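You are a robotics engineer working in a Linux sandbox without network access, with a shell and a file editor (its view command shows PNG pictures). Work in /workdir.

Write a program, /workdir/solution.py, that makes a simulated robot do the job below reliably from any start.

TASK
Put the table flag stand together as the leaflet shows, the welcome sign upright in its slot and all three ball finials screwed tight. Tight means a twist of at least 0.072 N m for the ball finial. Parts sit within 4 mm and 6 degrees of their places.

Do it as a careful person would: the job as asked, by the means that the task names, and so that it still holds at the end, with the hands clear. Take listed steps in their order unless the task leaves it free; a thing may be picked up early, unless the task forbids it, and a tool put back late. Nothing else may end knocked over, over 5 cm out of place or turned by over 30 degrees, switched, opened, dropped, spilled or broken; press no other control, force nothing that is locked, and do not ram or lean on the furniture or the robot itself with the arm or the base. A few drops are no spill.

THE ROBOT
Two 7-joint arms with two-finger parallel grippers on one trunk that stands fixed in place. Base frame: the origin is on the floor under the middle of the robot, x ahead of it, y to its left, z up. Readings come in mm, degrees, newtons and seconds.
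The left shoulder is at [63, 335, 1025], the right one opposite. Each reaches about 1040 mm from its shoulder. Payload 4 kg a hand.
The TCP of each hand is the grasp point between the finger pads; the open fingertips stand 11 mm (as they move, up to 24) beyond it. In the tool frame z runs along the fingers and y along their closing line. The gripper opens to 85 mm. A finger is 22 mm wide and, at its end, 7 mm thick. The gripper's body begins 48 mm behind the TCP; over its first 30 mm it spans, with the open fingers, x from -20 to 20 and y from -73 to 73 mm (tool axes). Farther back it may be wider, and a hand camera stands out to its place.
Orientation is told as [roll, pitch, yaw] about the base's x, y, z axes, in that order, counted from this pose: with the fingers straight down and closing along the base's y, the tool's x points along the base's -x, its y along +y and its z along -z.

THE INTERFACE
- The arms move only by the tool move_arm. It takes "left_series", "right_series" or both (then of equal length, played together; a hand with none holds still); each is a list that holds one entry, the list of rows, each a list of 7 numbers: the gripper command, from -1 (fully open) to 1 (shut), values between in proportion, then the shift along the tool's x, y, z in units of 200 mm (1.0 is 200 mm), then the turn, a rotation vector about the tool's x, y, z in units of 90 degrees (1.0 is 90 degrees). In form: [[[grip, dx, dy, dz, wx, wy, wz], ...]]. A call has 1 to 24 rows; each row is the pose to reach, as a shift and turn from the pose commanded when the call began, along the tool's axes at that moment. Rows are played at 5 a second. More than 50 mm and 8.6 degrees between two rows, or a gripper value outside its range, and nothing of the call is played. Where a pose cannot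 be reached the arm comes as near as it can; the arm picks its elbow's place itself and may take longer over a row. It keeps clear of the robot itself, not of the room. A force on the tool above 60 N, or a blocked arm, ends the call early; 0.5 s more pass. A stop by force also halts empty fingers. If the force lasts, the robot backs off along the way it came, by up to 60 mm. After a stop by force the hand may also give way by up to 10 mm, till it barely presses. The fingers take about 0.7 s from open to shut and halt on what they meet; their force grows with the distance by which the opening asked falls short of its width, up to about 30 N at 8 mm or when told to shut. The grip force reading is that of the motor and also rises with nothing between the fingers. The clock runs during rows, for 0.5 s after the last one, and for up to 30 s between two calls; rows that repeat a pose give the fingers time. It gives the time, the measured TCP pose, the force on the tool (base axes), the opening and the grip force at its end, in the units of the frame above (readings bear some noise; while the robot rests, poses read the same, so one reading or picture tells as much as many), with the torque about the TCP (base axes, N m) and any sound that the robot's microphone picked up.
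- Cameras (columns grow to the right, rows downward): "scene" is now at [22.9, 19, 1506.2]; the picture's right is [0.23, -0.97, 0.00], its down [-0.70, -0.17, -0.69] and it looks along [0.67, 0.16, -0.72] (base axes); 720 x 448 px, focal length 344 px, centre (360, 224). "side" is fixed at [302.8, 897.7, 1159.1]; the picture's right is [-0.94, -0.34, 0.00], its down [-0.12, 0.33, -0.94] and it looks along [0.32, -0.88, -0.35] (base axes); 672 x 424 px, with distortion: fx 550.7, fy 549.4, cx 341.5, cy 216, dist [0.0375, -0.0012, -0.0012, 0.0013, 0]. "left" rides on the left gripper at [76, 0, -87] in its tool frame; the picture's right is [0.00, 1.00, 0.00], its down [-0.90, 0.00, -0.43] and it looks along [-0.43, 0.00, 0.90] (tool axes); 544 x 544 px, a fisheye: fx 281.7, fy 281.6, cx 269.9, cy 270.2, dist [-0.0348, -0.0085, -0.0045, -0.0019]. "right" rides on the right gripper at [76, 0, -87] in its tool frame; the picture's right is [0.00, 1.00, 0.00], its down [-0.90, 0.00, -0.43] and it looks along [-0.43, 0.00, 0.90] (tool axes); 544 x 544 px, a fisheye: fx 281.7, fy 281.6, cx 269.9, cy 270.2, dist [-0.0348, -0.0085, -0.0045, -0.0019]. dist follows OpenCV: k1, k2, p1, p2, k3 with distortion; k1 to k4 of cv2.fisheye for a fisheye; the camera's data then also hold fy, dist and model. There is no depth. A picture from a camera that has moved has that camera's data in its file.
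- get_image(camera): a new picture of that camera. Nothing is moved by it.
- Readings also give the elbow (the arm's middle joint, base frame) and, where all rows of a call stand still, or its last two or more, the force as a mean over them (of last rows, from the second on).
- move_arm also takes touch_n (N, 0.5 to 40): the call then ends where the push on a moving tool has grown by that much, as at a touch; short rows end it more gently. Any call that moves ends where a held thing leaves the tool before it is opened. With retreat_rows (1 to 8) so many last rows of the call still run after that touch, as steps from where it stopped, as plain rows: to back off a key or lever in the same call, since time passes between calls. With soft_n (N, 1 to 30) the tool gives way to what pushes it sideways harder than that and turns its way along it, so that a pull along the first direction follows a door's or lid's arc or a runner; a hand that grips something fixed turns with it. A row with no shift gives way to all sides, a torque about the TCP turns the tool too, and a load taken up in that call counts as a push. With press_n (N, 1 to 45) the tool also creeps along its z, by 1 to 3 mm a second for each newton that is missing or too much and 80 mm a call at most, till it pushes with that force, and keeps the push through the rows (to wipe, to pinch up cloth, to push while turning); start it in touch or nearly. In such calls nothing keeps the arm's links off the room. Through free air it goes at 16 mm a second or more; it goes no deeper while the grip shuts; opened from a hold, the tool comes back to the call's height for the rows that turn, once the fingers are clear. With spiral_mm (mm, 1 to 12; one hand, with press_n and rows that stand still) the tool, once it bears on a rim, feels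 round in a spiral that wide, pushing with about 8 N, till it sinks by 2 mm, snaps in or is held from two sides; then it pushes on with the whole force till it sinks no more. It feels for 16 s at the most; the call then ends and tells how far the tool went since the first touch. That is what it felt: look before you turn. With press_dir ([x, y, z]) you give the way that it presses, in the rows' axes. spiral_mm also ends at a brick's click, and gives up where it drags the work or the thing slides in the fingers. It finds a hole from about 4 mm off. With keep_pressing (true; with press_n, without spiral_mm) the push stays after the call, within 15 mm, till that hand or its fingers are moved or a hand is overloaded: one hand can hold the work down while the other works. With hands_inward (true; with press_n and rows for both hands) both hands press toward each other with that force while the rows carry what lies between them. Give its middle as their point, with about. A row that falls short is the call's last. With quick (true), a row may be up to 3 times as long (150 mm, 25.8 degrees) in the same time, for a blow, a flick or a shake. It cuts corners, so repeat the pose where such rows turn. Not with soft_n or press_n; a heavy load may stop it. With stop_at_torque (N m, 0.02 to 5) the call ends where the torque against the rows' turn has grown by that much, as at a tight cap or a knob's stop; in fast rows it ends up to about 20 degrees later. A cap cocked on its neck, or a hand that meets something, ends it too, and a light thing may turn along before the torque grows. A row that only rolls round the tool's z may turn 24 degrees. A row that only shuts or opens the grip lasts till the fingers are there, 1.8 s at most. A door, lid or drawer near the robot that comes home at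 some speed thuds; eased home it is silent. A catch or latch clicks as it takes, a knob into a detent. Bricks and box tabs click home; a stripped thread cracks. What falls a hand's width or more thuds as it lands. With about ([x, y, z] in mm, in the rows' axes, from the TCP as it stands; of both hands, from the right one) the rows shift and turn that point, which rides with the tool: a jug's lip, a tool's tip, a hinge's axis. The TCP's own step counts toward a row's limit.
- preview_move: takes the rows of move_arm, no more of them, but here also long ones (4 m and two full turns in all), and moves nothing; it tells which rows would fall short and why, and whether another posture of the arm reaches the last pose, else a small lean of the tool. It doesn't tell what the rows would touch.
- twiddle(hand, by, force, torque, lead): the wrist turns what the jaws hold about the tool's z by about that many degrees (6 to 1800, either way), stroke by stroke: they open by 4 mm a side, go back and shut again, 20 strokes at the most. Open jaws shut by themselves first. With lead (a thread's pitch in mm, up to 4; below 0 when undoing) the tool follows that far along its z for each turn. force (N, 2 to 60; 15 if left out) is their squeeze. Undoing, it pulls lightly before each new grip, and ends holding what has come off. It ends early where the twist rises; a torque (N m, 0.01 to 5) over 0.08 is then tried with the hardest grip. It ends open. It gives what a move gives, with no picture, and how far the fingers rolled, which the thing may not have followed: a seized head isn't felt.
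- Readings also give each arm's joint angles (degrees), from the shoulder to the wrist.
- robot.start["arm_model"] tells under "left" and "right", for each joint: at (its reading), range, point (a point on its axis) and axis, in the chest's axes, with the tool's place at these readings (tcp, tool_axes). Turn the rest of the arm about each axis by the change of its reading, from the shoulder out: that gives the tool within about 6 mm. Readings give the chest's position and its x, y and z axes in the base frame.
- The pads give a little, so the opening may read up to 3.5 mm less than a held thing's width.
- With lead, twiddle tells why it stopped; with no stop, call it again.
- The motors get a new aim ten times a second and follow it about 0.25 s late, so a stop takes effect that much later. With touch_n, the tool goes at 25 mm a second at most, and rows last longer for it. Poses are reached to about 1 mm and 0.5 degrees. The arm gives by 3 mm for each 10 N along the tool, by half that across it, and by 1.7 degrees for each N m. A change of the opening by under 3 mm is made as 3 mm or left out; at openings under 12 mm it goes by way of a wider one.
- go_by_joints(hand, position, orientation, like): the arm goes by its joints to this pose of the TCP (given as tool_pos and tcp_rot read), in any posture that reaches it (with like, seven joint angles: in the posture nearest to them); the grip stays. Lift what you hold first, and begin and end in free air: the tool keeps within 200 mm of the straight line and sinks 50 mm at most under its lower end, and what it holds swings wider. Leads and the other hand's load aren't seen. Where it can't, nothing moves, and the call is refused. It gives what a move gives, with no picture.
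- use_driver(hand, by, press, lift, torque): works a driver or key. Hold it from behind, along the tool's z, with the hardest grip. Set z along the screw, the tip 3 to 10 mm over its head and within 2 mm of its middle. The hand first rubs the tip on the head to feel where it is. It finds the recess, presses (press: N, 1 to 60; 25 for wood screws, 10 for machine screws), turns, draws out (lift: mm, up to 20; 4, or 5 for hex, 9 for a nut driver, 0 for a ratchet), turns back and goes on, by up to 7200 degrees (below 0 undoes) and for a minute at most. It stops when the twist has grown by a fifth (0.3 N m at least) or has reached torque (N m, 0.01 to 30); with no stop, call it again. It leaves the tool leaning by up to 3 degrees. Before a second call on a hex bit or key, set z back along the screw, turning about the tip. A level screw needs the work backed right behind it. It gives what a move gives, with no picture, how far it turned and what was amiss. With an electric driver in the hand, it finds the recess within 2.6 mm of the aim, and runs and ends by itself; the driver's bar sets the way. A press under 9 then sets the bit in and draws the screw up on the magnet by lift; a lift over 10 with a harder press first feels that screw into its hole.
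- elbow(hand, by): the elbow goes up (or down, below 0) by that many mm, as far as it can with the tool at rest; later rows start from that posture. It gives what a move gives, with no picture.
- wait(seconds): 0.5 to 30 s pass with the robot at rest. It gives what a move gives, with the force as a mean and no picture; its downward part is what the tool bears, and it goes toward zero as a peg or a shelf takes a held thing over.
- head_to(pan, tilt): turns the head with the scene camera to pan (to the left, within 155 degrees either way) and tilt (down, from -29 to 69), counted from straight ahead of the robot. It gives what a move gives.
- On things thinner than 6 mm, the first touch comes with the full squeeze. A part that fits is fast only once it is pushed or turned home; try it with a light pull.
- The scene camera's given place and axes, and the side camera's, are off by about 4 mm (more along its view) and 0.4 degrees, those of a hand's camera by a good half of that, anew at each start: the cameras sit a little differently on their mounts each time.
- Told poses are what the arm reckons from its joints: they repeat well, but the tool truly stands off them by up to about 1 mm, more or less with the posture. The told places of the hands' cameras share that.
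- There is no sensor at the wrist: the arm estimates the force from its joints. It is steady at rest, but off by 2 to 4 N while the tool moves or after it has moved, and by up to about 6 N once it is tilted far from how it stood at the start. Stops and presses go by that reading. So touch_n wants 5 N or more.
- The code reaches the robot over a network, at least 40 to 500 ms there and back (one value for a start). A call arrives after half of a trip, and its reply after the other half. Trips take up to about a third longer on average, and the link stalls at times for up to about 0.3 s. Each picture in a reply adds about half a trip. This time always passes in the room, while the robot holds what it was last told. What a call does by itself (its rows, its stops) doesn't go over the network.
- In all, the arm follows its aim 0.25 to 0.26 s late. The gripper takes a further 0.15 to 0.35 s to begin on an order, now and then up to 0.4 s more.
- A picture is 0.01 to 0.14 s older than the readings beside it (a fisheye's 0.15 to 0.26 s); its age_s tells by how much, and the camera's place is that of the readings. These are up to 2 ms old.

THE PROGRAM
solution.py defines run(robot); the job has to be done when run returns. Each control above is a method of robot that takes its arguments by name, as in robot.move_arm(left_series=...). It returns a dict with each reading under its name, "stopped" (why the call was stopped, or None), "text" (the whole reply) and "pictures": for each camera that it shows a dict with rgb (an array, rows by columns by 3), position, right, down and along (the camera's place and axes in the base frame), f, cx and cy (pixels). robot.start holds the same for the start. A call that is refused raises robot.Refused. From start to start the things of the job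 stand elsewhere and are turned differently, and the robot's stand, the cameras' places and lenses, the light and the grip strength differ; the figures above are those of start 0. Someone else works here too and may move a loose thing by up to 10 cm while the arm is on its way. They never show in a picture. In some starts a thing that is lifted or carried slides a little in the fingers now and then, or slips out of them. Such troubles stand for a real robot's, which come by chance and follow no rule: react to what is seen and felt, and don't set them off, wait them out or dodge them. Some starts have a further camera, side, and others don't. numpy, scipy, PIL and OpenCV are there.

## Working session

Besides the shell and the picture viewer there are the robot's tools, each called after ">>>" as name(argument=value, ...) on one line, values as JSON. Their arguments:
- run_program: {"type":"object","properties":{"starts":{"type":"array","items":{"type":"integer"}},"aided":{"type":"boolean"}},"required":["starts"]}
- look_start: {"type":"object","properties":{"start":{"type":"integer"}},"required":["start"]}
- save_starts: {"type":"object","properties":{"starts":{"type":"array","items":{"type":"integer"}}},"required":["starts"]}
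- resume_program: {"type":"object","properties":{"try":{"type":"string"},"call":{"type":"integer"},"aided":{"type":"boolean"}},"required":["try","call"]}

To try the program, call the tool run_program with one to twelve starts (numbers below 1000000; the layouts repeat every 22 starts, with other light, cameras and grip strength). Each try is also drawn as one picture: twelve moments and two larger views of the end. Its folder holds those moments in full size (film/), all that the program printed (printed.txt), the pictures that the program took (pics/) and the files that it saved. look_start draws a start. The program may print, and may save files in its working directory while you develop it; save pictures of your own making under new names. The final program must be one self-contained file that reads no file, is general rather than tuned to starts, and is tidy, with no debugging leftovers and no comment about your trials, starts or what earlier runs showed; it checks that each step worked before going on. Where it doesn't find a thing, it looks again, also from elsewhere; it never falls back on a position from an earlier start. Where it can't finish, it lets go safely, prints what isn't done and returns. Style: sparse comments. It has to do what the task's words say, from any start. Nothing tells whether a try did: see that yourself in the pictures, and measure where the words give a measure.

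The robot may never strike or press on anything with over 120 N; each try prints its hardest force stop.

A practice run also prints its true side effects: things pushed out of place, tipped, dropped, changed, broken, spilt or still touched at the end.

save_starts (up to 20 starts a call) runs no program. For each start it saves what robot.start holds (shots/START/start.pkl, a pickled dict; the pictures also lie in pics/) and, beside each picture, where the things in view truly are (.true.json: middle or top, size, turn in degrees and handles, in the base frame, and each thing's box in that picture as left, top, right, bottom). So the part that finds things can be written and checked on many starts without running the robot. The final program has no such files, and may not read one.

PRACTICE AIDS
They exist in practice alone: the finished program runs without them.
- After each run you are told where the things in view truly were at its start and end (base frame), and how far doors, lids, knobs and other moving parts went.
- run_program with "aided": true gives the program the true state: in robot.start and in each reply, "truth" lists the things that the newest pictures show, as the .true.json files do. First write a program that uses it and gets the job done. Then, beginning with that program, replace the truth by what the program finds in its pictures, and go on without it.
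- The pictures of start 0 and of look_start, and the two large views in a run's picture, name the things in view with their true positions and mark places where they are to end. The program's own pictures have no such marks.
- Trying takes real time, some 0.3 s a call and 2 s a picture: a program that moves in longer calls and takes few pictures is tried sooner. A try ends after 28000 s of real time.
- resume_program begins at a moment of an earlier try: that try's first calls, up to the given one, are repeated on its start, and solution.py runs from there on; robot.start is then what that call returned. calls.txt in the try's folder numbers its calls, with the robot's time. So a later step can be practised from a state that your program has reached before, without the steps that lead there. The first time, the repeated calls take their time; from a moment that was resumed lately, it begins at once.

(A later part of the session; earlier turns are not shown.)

```bash
cd /workdir; ls . runs/003_start0 runs/003_start0/*/ | head -120; head -c 2500 runs/003_start0/printed.txt; cat runs/003_start0/calls.txt | head -20
```

```text
.:
dev
pics
runs
shots
solution.py
start0
summ.py

runs/003_start0:
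calls.txt
film
film.png
pics
printed.txt
snap_000_leaf.pkl
snap_001_leaf.pkl
snap_002_leaf.pkl
snap_003_leaf.pkl
snap_004_base.pkl
snap_005_base.pkl
snap_006_sign.pkl
snap_007_red.pkl
snap_008_red.pkl
snap_009_white.pkl
snap_010_fin.pkl
snap_011_pink.pkl
snap_012_mast.pkl
snap_013_mast.pkl
solution.py

runs/003_start0/film/:
00_0s.png
01_3s.png
02_10s.png
03_10s.png
04_17s.png
05_23s.png
06_29s.png
07_35s.png
08_44s.png
09_44s.png
10_49s.png
11_49s.png

runs/003_start0/pics/:
000_left.json
000_left.png
000_right.json
000_right.png
000_scene.json
000_scene.png
000_side.json
000_side.png
003_scene.json
003_scene.png
009_right.json
009_right.png
011_right.json
011_right.png
013_right.json
013_right.png
016_right.json
016_right.png
018_right.json
018_right.png
020_right.json
020_right.png
023_right.json
023_right.png
025_right.json
025_right.png
027_right.json
027_right.png
031_right.json
031_right.png
035_right.json
035_right.png
038_right.json
038_right.png
043_left.json
043_left.png
045_left.json
045_left.png
['Refused', '__class__', '__delattr__', '__dict__', '__dir__', '__doc__', '__eq__', '__firstlineno__', '__format__', '__ge__', '__getattr__', '__getattribute__', '__getstate__', '__gt__', '__hash__', '__init__', '__init_subclass__', '__le__', '__lt__', '__module__', '__ne__', '__new__', '__reduce__', '__reduce_ex__', '__repr__', '__setattr__', '__sizeof__', '__static_attributes__', '__str__', '__subclasshook__', '__weakref__', '_answer', '_n', 'start']
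[{'name': 'flag stand base', 'centre': [752.0, 181.0, 755.0], 'size': [240.0, 75.0, 30.0], 'yaw': -94.0, 'tilt': 0, 'foot_top_z': [740.0, 770.0]}, {'name': 'short mast', 'centre': [585.0, 360.0, 816.0], 'size': [18.0, 18.0, 137.0], 'yaw': 0.0, 'tilt': 0, 'foot_top_z': [747.0, 884.0]}, {'name': 'pink flag', 'centre': [557.0, 260.0, 767.0], 'size': [85.0, 14.0, 55.0], 'yaw': 175.0, 'tilt': 0, 'foot_top_z': [740.0, 795.0]}, {'name': 'tall mast', 'centre': [725.0, 360.0, 833.0], 'size': [18.0, 18.0, 172.0], 'yaw': 0.0, 'tilt': 0, 'foot_top_z': [747.0, 919.0]}, {'name': 'red flag', 'centre': [637.0, -78.0, 755.0], 'size': [85.0, 14.0, 55.0], 'yaw': 66.0, 'tilt': 90, 'foot_top_z': [748.0, 762.0]}, {'name': 'short mast', 'centre': [655.0, 360.0, 816.0], 'size': [18.0, 18.0, 137.0], 'yaw': 0.0, 'tilt': 0, 'foot_top_z': [747.0, 884.0]}, {'name': 'white flag', 'centre': [782.0, 5.0, 767.0], 'size': [85.0, 14.0, 55.0], 'yaw': -96.0, 'tilt': 90, 'foot_top_z': [737.0, 796.0]}, {'name': 'welcome sign', 'centre': [628.0, 130.0, 766.0], 'size': [100.0, 4.0, 36.0], 'yaw': -122.0, 'tilt': 0, 'foot_top_z': [748.0, 784.0]}, {'name': 'ball finial', 'centre': [532.0, 214.0, 749.0], 'size': [18.0, 18.0, 30.0], 'yaw': -94.0, 'tilt': 88, 'foot_top_z': [739.0, 758.0]}, {'name': 'ball finial', 'centre': [636.0, 435.0, 749.0], 'size': [18.0, 18.0, 30.0], 'yaw': -5.0, 'tilt': 88, 'foot_top_z': [739.0, 758.0]}, {'name': 'ball finial', 'centre': [544.0, 155.0, 749.0], 'size': [18.0, 18.0, 30.0], 'yaw': -127.0, 'tilt': 88, 'foot_top_z': [739.0, 758.0]}, {'name': 'mast holder', 'centre': [655.0, 360.0, 754.0], 'size': [70.0, 200.0, 28.0], 'yaw': -90.0, 'tilt': 0, 'foot_top_z': [740.0, 768.0]}, {'name': 'flag holder', 'centre': [694.0, -45.0, 761.0], 'size': [105.0, 200.0, 42.0], 'yaw': -96.0, 'tilt': 0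, 'foot_top_z': [740.0, 782.0]}, {'name': 'sign holder', 'centre': [628.0, 130.0, 748.0], 'size': [120.0, 36.0, 16.0], 'yaw': -122.0, 'tilt': 0, 'foot_top_z': [740.0, 756.0]}]
move_arm -> ['stopped', 'text', 'clock', 'left_tool_pos', 'left_tcp1 1.6 s move_arm
2 2.8 s move_arm
3 3.0 s get_image
4 4.1 s wait
5 4.3 s preview_move
6 7.1 s move_arm
7 10.0 s move_arm
8 10.2 s get_image
9 11.2 s move_arm
10 11.4 s get_image
11 13.2 s move_arm
12 13.3 s get_image
13 16.6 s move_arm
14 16.7 s get_image
15 18.0 s move_arm
16 18.1 s get_image
17 19.6 s move_arm
18 19.8 s get_image
19 23.2 s move_arm
20 23.4 s get_image
```

View /workdir/runs/003_start0/film.png

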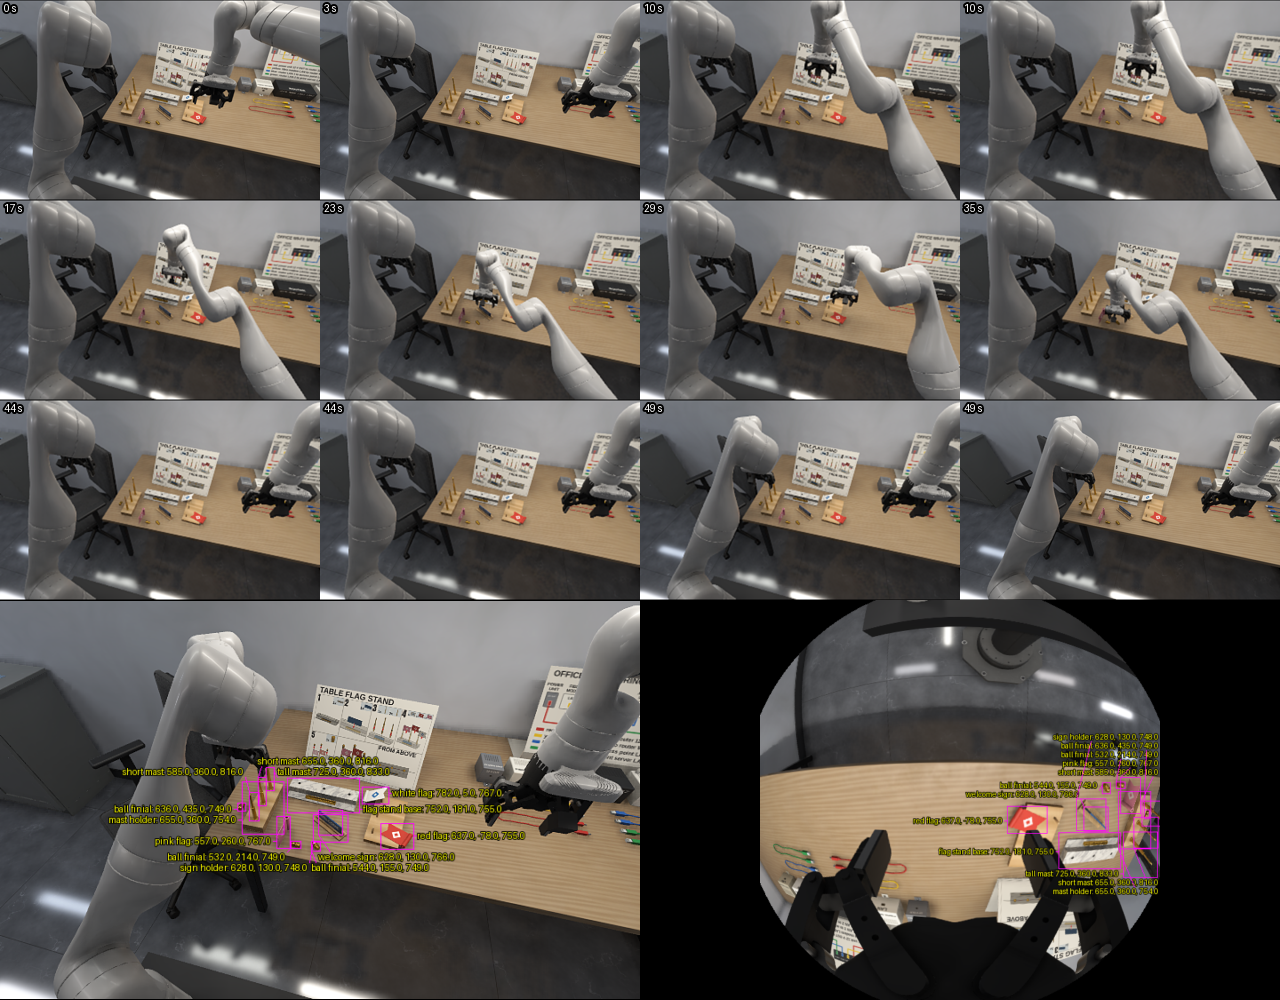

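```bash
cd /workdir; cat > dev/mont.py <<'E'
import sys,glob,pickle,numpy as np,cv2
# usage: mont.py out cols scale rot crop(x0,y0,x1,y1|-) files...
out,cols,sc,rot,crop=sys.argv[1],int(sys.argv[2]),float(sys.argv[3]),int(sys.argv[4]),sys.argv[5]
ims=[]
for f in sys.argv[6:]:
    im=pickle.load(open(f,'rb'))['rgb'][...,::-1] if f.endswith('pkl') else cv2.imread(f)
    if crop!='-':
        x0,y0,x1,y1=map(int,crop.split(',')); im=im[y0:y1,x0:x1]
    if rot: im=im[::-1,::-1]
    im=cv2.resize(np.ascontiguousarray(im),None,fx=sc,fy=sc,interpolation=cv2.INTER_CUBIC if sc>1 else cv2.INTER_AREA)
    cv2.putText(im,f.split('/')[-1][:-4],(3,14),0,.5,(0,255,0),1)
    ims.append(im)
h=max(i.shape[0] for i in ims);w=max(i.shape[1] for i in ims)
o=np.zeros((h*((len(ims)+cols-1)//cols),w*cols,3),np.uint8)
for k,i in enumerate(ims): o[h*(k//cols):h*(k//cols)+i.shape[0],w*(k%cols):w*(k%cols)+i.shape[1]]=i
cv2.imwrite(out,o)
E
R=runs/003_start0; python3 dev/mont.py /tmp/a.png 2 1.7 1 - $R/snap_00[0-3]*; python3 dev/mont.py /tmp/b.png 3 2 1 120,120,420,420 $R/snap_00[4-9]* $R/snap_01[013]*
```

```text
(no output)
```

View /tmp/a.png

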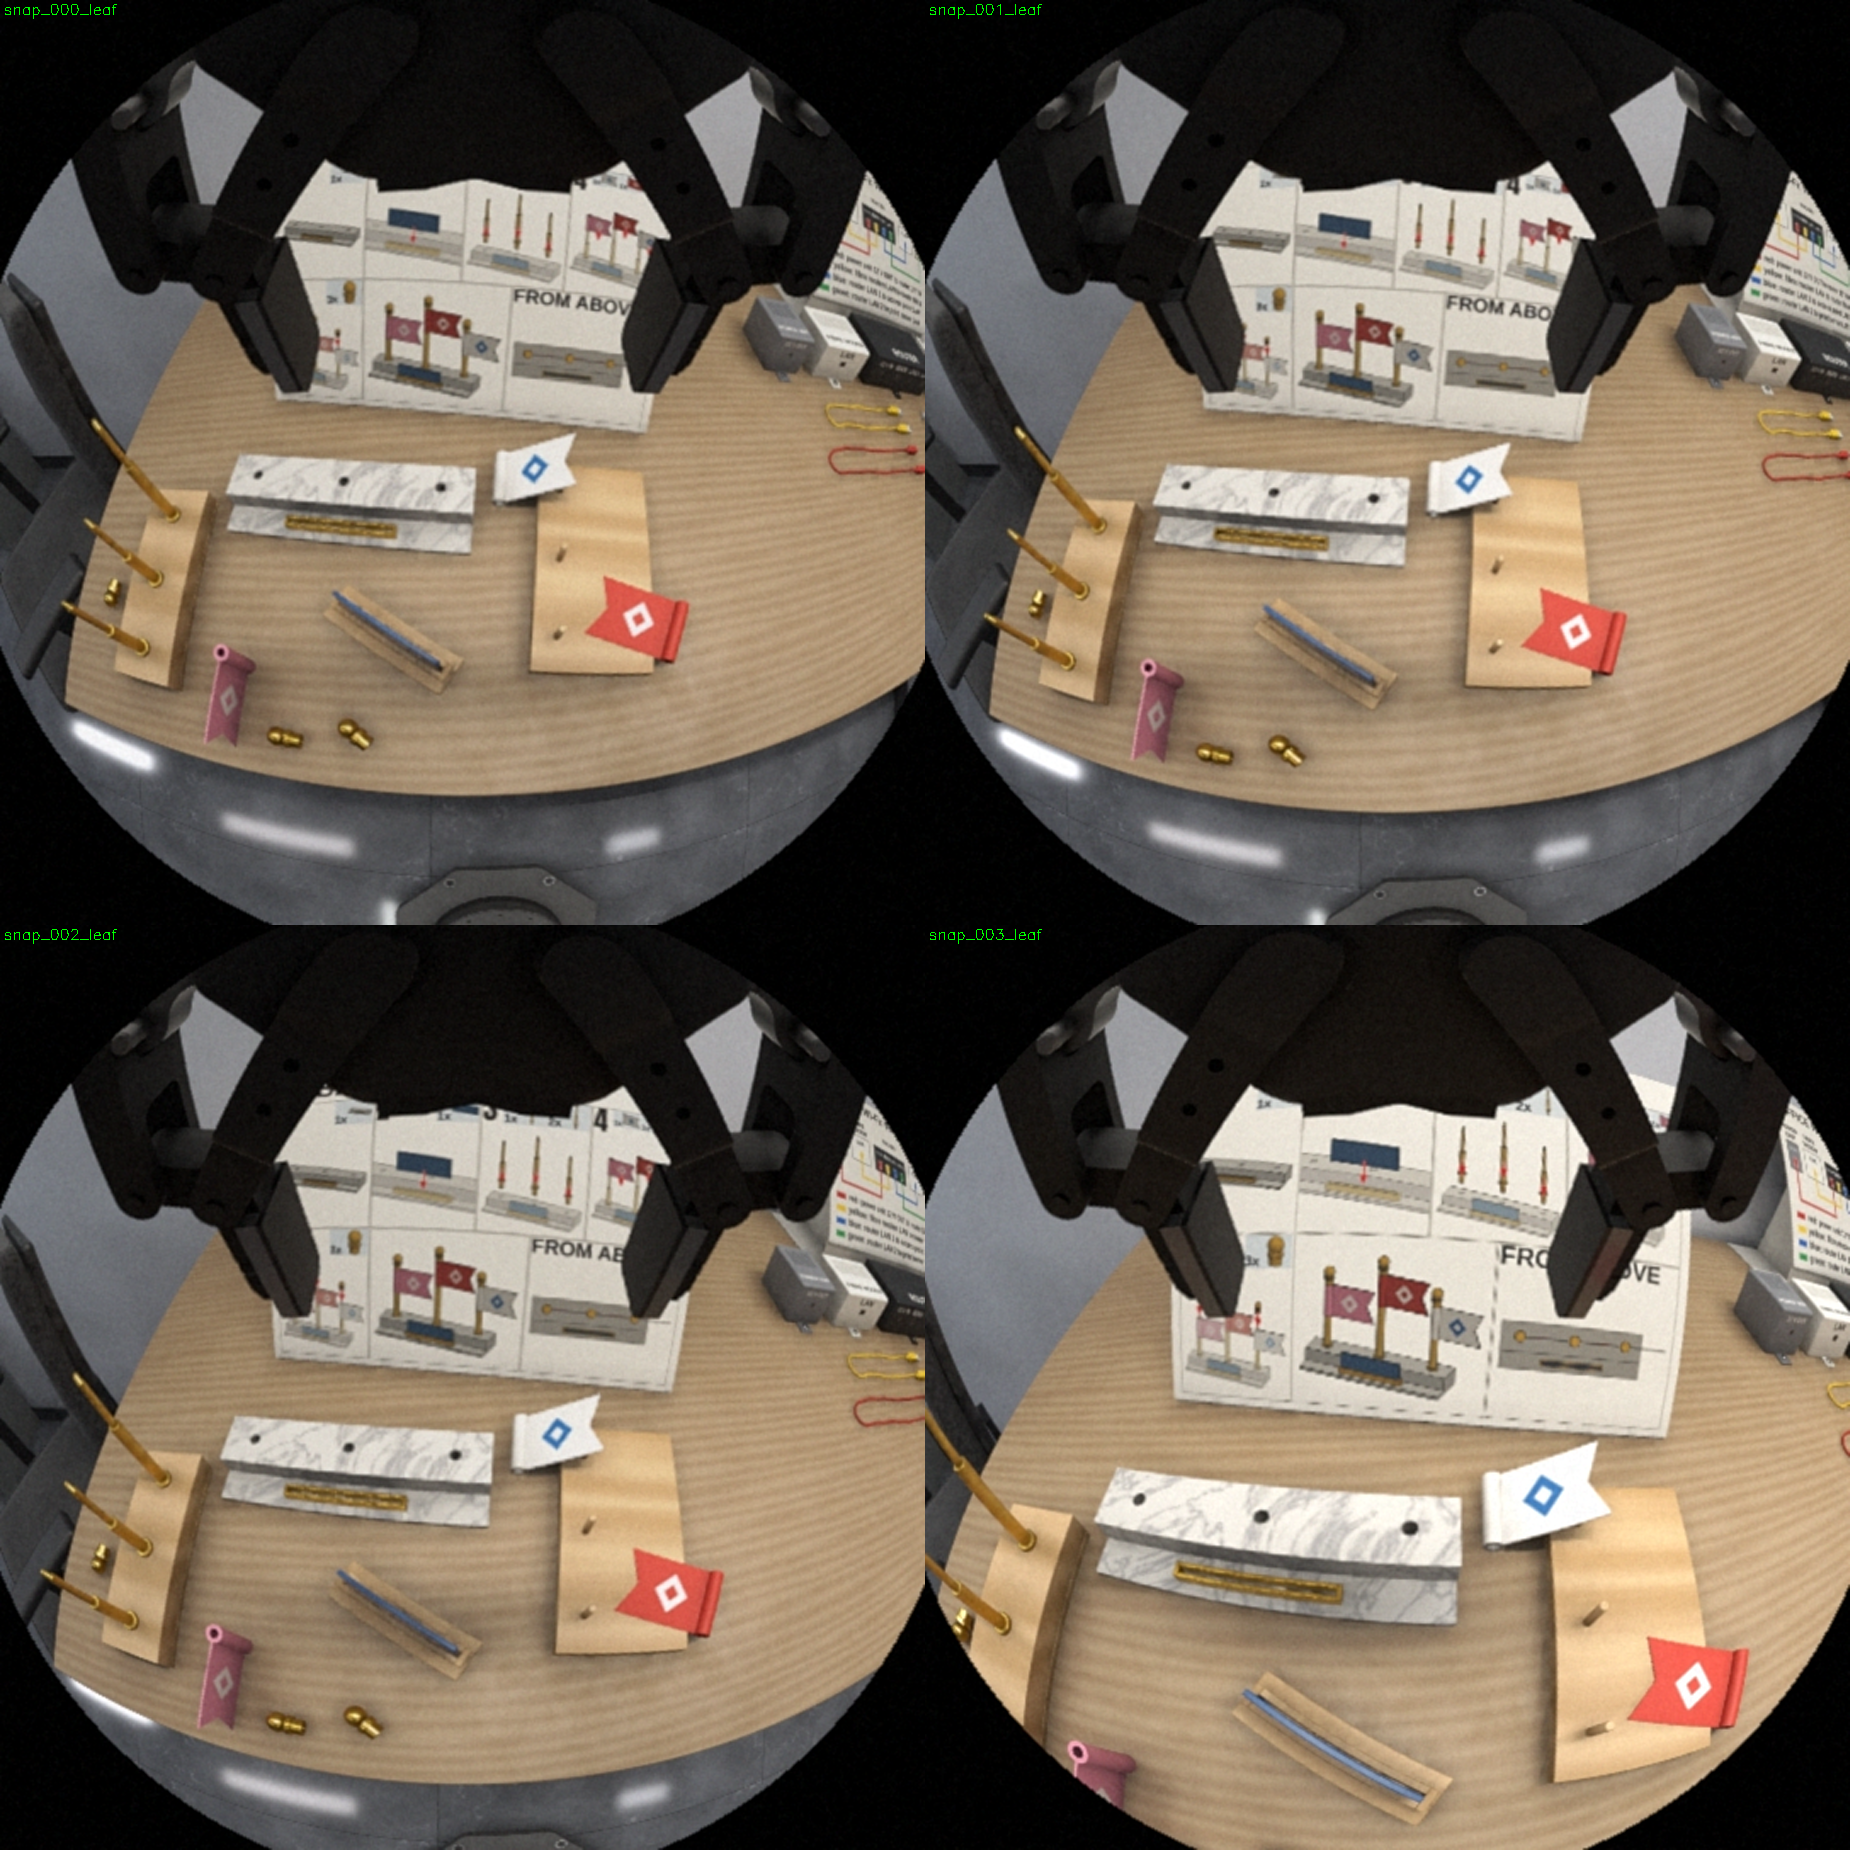

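View /tmp/b.png

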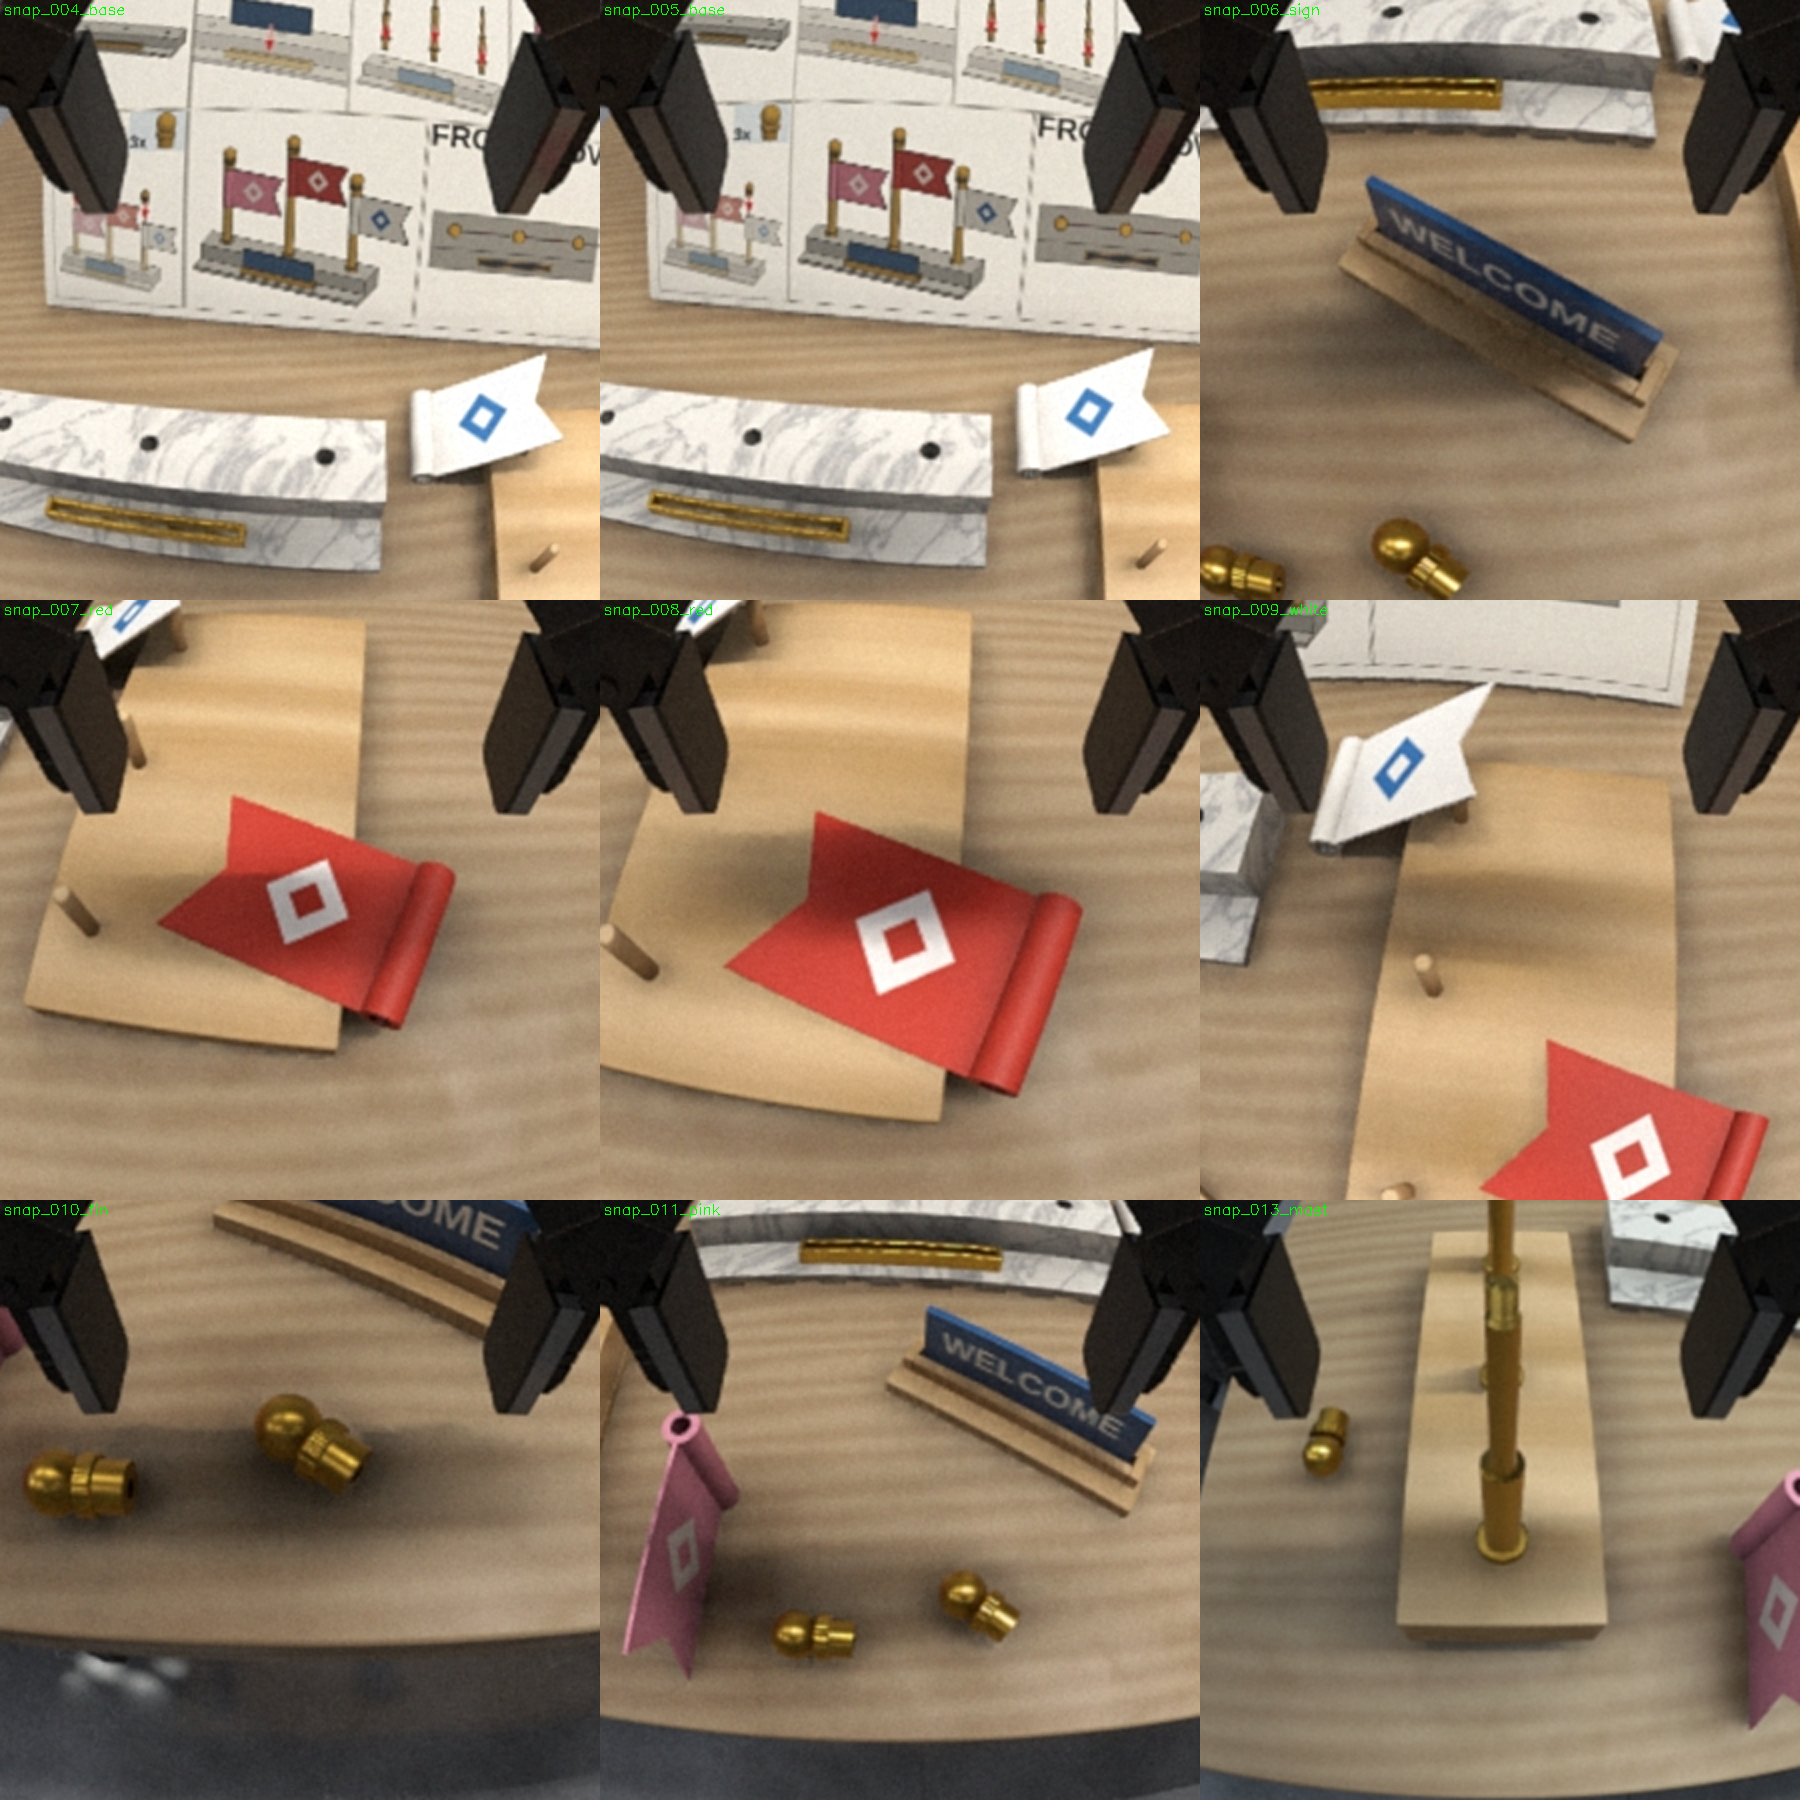

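```bash
cd /workdir; cat > /tmp/k.py <<'E'
import pickle,glob,numpy as np
from scipy.spatial.transform import Rotation as Rot
np.set_printoptions(precision=2,suppress=True,linewidth=150)
for f in sorted(glob.glob('runs/003_start0/snap*')):
    d=pickle.load(open(f,'rb')); s=d['state']
    print(f[-14:],s['right_tool_pos'],s['right_tcp_rot'],s['right_joint angles'],s['right_elbow'],s['right_wrist_force'])
for st in (0,5,9):
  m=pickle.load(open(f'shots/{st}/start.pkl','rb'))['arm_model']
  for h in m:
    a=m[h];P=np.array(a['point']);A=np.array(a['axis']);tcp=np.array(a['tcp']);T=np.array(a['tool_axes'])
    P=P.copy();A=A.copy()
    for i in range(7):
        R=Rot.from_rotvec(-A[i]/np.linalg.norm(A[i])*np.radians(a['at'][i])).as_matrix()
        P[i+1:]=(P[i+1:]-P[i])@R.T+P[i];A[i+1:]=A[i+1:]@R.T;tcp=R@(tcp-P[i])+P[i];T=T@R.T
    print(st,h);print(np.c_[P,A]);print(tcp,T.ravel())
E
python3 /tmp/k.py; python3 - <<'E'
import pickle
for s in range(0,26,2):
    d=pickle.load(open(f'/workdir/shots/{s}/start.pkl','rb'))
    for c in ('left','right','scene'):
        p=d['pictures'][c]; print(s,c,p['rgb'].shape,p['f'],p.get('fy'),p['cx'],p['cy'],p.get('dist'),(p['position']-(d[c+'_tool_pos'] if c!='scene' else 0)).round(1),p['along'])
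E
```

```text
p_000_leaf.pkl [628.9, 66.0, 1054.4] [0.2, -8.8, 0.1] [36.8, 62.6, -23.8, 1.7, 29.0, 108.7, 144.6] [362.0, -112.0, 1221.2] [-1.0, -0.6, 0.1]
p_001_leaf.pkl [636.0, 71.6, 1049.3] [0.5, -10.0, 0.0] [37.1, 63.3, -23.4, 1.1, 29.2, 107.3, 144.6] [362.0, -108.0, 1215.8] [-0.3, -1.8, 0.4]
p_002_leaf.pkl [658.4, 77.8, 1034.0] [0.6, -13.0, 0.0] [37.0, 64.4, -17.8, 2.2, 25.1, 102.8, 144.6] [365.8, -106.0, 1208.0] [0.6, -1.4, 0.8]
p_003_leaf.pkl [725.5, 98.6, 958.3] [0.6, -20.8, -0.3] [37.4, 71.7, 6.5, 1.3, 5.5, 90.0, 144.4] [381.0, -91.0, 1155.9] [-0.6, -1.4, 0.7]
p_004_base.pkl [725.1, 99.6, 955.4] [0.7, -20.5, -0.3] [37.4, 71.9, 6.4, 1.2, 5.4, 90.0, 144.3] [380.9, -90.9, 1155.1] [-0.7, -1.1, 1.4]
p_005_base.pkl [725.6, 100.8, 951.5] [1.0, -20.2, 0.0] [37.2, 72.2, 6.1, 1.2, 5.1, 89.7, 144.7] [382.0, -92.0, 1152.9] [-1.2, -1.2, 0.7]
p_006_sign.pkl [625.7, 129.2, 829.5] [0.1, -0.5, 0.0] [39.3, 80.3, 18.9, 1.2, -18.7, 98.2, 141.2] [385.1, -71.8, 1093.9] [1.7, -0.3, 0.9]
ap_007_red.pkl [637.9, -77.1, 830.1] [0.1, 0.6, -0.1] [30.9, 55.6, 18.0, 58.9, -16.2, 68.2, 165.7] [362.1, -155.9, 1261.1] [-0.1, -0.2, 0.1]
ap_008_red.pkl [660.7, -77.8, 805.9] [-0.3, -0.1, 0.0] [29.6, 59.8, 17.5, 54.2, -16.0, 68.0, 165.5] [380.0, -154.8, 1235.0] [-1.0, -0.2, 0.3]
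_009_white.pkl [720.8, -36.4, 848.9] [0.1, 0.0, 0.0] [24.2, 78.2, 19.2, 2.5, -19.1, 99.4, 156.6] [437.8, -166.0, 1108.9] [-0.2, -0.3, 0.4]
ap_010_fin.pkl [549.5, 156.3, 779.9] [0.1, 0.0, 0.0] [50.3, 68.1, 19.1, 40.2, -18.5, 73.6, 142.5] [313.9, -33.0, 1180.1] [0.4, 0.3, 2.0]
p_011_pink.pkl [570.8, 181.4, 854.8] [0.1, -0.1, 0.0] [45.3, 77.9, 20.5, 2.1, -20.4, 100.0, 135.4] [354.1, -40.8, 1111.1] [-0.1, -0.3, 0.6]
p_012_mast.pkl [456.2, -250.2, 1075.4] [0.1, -0.1, 0.0] [30.7, 13.1, 25.3, 87.1, -5.7, 81.0, 174.8] [146.9, -285.2, 1434.0] [0.5, -0.5, 0.1]
p_013_mast.pkl [456.2, -250.2, 1075.4] [0.1, -0.1, 0.0] [30.7, 13.1, 25.3, 87.1, -5.7, 81.0, 174.8] [146.9, -285.2, 1434.0] [0.2, -0.2, 0.2]
0 left
[[  60.    330.   -128.4     0.      0.     -1.  ]
 [  60.04  335.38    0.      0.      1.      0.  ]
 [  60.03  341.73  210.38   -0.      0.      1.  ]
 [  60.05  335.36  420.76    0.      1.      0.  ]
 [  60.09  328.98  629.19    0.     -0.      1.  ]
 [  60.03  328.81  735.03    0.      1.      0.  ]
 [  59.93  328.65  902.53    0.      0.      1.  ]]
[  59.91  328.71 1044.53] [-1.  0.  0. -0. -1.  0.  0.  0.  1.]
0 right
[[  60.   -330.   -128.4     0.      0.      1.  ]
 [  60.01 -335.37   -0.      0.      1.      0.  ]
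 [  60.   -341.78  210.39    0.      0.     -1.  ]
 [  60.07 -335.38  420.74    0.      1.      0.  ]
 [  60.02 -328.96  629.11    0.     -0.     -1.  ]
 [  60.01 -328.88  735.07    0.      1.      0.  ]
 [  60.01 -328.63  902.57    0.      0.     -1.  ]]
[  60.03 -328.55 1044.57] [-1.  0. -0. -0. -1. -0. -0. -0.  1.]
5 left
[[  60.    330.   -128.4     0.      0.     -1.  ]
 [  59.97  335.39    0.     -0.      1.      0.  ]
 [  60.04  341.72  210.42    0.     -0.      1.  ]
 [  60.    335.29  420.78    0.      1.      0.  ]
 [  59.99  328.89  629.25    0.      0.      1.  ]
 [  60.03  328.74  735.18    0.      1.      0.  ]
 [  60.07  328.61  902.68    0.      0.      1.  ]]
[  60.02  328.65 1044.69] [-1. -0.  0.  0. -1.  0.  0.  0.  1.]
5 right
[[  60.   -330.   -128.4     0.      0.      1.  ]
 [  59.99 -335.33    0.      0.      1.      0.  ]
 [  60.05 -341.78  210.4     0.      0.     -1.  ]
 [  60.   -335.34  420.8    -0.      1.     -0.  ]
 [  60.09 -328.98  629.25   -0.     -0.     -1.  ]
 [  60.08 -328.8   735.26    0.      1.     -0.  ]
 [  60.11 -328.65  902.66    0.     -0.     -1.  ]]
[  60.11 -328.62 1044.76] [-1.  0. -0. -0. -1.  0. -0.  0.  1.]
9 left
[[  60.    330.   -128.4     0.      0.     -1.  ]
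 [  60.03  335.4     0.      0.      1.      0.  ]
 [  59.93  341.76  210.37   -0.     -0.      1.  ]
 [  59.98  335.29  420.76    0.      1.      0.  ]
 [  59.99  328.94  629.1     0.     -0.      1.  ]
 [  60.02  328.74  735.08    0.      1.      0.  ]
 [  60.01  328.57  902.48   -0.      0.      1.  ]]
[  59.99  328.61 1044.58] [-1.  0. -0. -0. -1.  0. -0.  0.  1.]
9 right
[[  60.   -330.   -128.4     0.      0.      1.  ]
 [  59.99 -335.33    0.     -0.      1.      0.  ]
 [  59.99 -341.75  210.36   -0.      0.     -1.  ]
 [  60.01 -335.34  420.81    0.      1.      0.  ]
 [  60.04 -328.99  629.16    0.     -0.     -1.  ]
 [  60.07 -328.87  735.15    0.      1.     -0.  ]
 [  60.06 -328.68  902.65   -0.     -0.     -1.  ]]
[  59.99 -328.71 1044.65] [-1.  0.  0. -0. -1.  0.  0.  0.  1.]
0 left (544, 544, 3) 281.7 281.6 269.9 270.2 [-0.0348 -0.0085 -0.0045 -0.0019] [-75.3  -0.2  88. ] [ 0.4305  0.001  -0.9026]
0 right (544, 544, 3) 281.7 281.6 269.9 270.2 [-0.0348 -0.0085 -0.0045 -0.0019] [-75.4   0.5  87.1] [ 0.4302  0.0011 -0.9028]
0 scene (448, 720, 3) 343.8 None 360.0 224.0 None [  22.9   19.  1506.2] [ 0.6721  0.1613 -0.7227]
2 left (544, 544, 3) 281.7 281.6 269.9 270.2 [-0.0348 -0.0085 -0.0045 -0.0019] [-75.2   0.2  88.3] [ 4.315e-01 -2.000e-04 -9.021e-01]
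2 right (544, 544, 3) 281.7 281.6 269.9 270.2 [-0.0348 -0.0085 -0.0045 -0.0019] [-76.5   0.3  86.9] [ 0.4328  0.001  -0.9014]
2 scene (448, 720, 3) 282.8 None 360.0 224.0 None [  22.3    7.8 1502.3] [ 0.652   0.0644 -0.7555]
4 left (544, 544, 3) 281.7 281.6 269.9 270.2 [-0.0348 -0.0085 -0.0045 -0.0019] [-75.7   0.2  87.7] [ 0.4301 -0.0022 -0.9028]
4 right (544, 544, 3) 281.7 281.6 269.9 270.2 [-0.0348 -0.0085 -0.0045 -0.0019] [-75.8   0.5  87. ] [ 0.43   -0.0022 -0.9028]
4 scene (448, 720, 3) 285.9 None 360.0 224.0 None [  22.    10.6 1502.3] [ 0.6496  0.0885 -0.7551]
6 left (544, 544, 3) 281.7 281.6 269.9 270.2 [-0.0348 -0.0085 -0.0045 -0.0019] [-75.5  -0.1  87.7] [ 0.4314  0.0017 -0.9021]
6 right (544, 544, 3) 281.7 281.6 269.9 270.2 [-0.0348 -0.0085 -0.0045 -0.0019] [-75.9   0.4  87.3] [ 0.4304  0.0012 -0.9026]
6 scene (448, 720, 3) 345.5 None 360.0 224.0 None [  20.6   17.8 1502.3] [ 0.6385  0.1481 -0.7552]
8 left (544, 544, 3) 281.7 281.6 269.9 270.2 [-0.0348 -0.0085 -0.0045 -0.0019] [-75.8   0.2  87.9] [ 0.4303  0.0017 -0.9027]
8 right (544, 544, 3) 281.7 281.6 269.9 270.2 [-0.0348 -0.0085 -0.0045 -0.0019] [-76.2   0.   87. ] [ 4.311e-01  7.000e-04 -9.023e-01]
8 scene (448, 720, 3) 343.3 None 360.0 224.0 None [  22.4    3.5 1501.9] [ 0.6515  0.0296 -0.7581]
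10 left (544, 544, 3) 281.7 281.6 269.9 270.2 [-0.0348 -0.0085 -0.0045 -0.0019] [-75.4   0.5  87.9] [ 4.282e-01 -8.000e-04 -9.037e-01]
10 right (544, 544, 3) 281.7 281.6 269.9 270.2 [-0.0348 -0.0085 -0.0045 -0.0019] [-76.2   0.2  87. ] [ 0.429  -0.0014 -0.9033]
10 scene (448, 720, 3) 312.2 None 360.0 224.0 None [  24.5    3.1 1505.2] [ 0.6819  0.0262 -0.731 ]
12 left (544, 544, 3) 281.7 281.6 269.9 270.2 [-0.0348 -0.0085 -0.0045 -0.0019] [-76.2   0.   88.1] [ 4.299e-01  7.000e-04 -9.029e-01]
12 right (544, 544, 3) 281.7 281.6 269.9 270.2 [-0.0348 -0.0085 -0.0045 -0.0019] [-75.9  -0.4  86.8] [ 4.303e-01  1.000e-04 -9.027e-01]
12 scene (448, 720, 3) 272.3 None 360.0 224.0 None [ 2.3500e+01 -7.0000e-01  1.5034e+03] [ 0.6665 -0.006  -0.7455]
14 left (544, 544, 3) 281.7 281.6 269.9 270.2 [-0.0348 -0.0085 -0.0045 -0.0019] [-75.8  -0.6  88.2] [ 4.291e-01 -7.000e-04 -9.032e-01]
14 right (544, 544, 3) 281.7 281.6 269.9 270.2 [-0.0348 -0.0085 -0.0045 -0.0019] [-75.3  -0.2  87.3] [ 4.288e-01  4.000e-04 -9.034e-01]
14 scene (448, 720, 3) 288.7 None 360.0 224.0 None [  22.9    8.9 1503.5] [ 0.6625  0.0749 -0.7453]
16 left (544, 544, 3) 281.7 281.6 269.9 270.2 [-0.0348 -0.0085 -0.0045 -0.0019] [-76.   -0.4  87.8] [ 4.320e-01 -1.000e-04 -9.019e-01]
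16 right (544, 544, 3) 281.7 281.6 269.9 270.2 [-0.0348 -0.0085 -0.0045 -0.0019] [-75.6  -0.4  87.2] [ 4.311e-01  6.000e-04 -9.023e-01]
16 scene (448, 720, 3) 321.5 None 360.0 224.0 None [2.1500e+01 3.0000e-01 1.5005e+03] [ 0.638   0.0028 -0.77  ]
18 left (544, 544, 3) 281.7 281.6 269.9 270.2 [-0.0348 -0.0085 -0.0045 -0.0019] [-76.    0.   88.1] [ 0.4285 -0.0012 -0.9035]
18 right (544, 544, 3) 281.7 281.6 269.9 270.2 [-0.0348 -0.0085 -0.0045 -0.0019] [-76.   -0.3  87.3] [ 0.4294 -0.0014 -0.9031]
18 scene (448, 720, 3) 335.6 None 360.0 224.0 None [  12.    -4.3 1489.1] [ 0.5094 -0.0315 -0.8599]
20 left (544, 544, 3) 281.7 281.6 269.9 270.2 [-0.0348 -0.0085 -0.0045 -0.0019] [-75.4   0.   88. ] [ 4.290e-01  7.000e-04 -9.033e-01]
20 right (544, 544, 3) 281.7 281.6 269.9 270.2 [-0.0348 -0.0085 -0.0045 -0.0019] [-76.4  -0.5  87.1] [ 0.4316  0.0034 -0.9021]
20 scene (448, 720, 3) 323.6 None 360.0 224.0 None [  23.5    4.  1503.7] [ 0.6677  0.0344 -0.7437]
22 left (544, 544, 3) 281.7 281.6 269.9 270.2 [-0.0348 -0.0085 -0.0045 -0.0019] [-75.7  -0.6  88.4] [ 0.4312  0.0014 -0.9022]
22 right (544, 544, 3) 281.7 281.6 269.9 270.2 [-0.0348 -0.0085 -0.0045 -0.0019] [-75.4   0.2  87.2] [ 4.337e-01 -4.000e-04 -9.010e-01]
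22 scene (448, 720, 3) 310.0 None 360.0 224.0 None [  22.5   11.4 1503.4] [ 0.659  0.096 -0.746]
24 left (544, 544, 3) 281.7 281.6 269.9 270.2 [-0.0348 -0.0085 -0.0045 -0.0019] [-75.7  -0.3  87.7] [ 0.4324  0.0025 -0.9017]
24 right (544, 544, 3) 281.7 281.6 269.9 270.2 [-0.0348 -0.0085 -0.0045 -0.0019] [-75.1   0.1  87.3] [ 0.4307  0.0029 -0.9025]
24 scene (448, 720, 3) 278.7 None 360.0 224.0 None [  23.2    9.5 1503.9] [ 0.666   0.0795 -0.7417]
```

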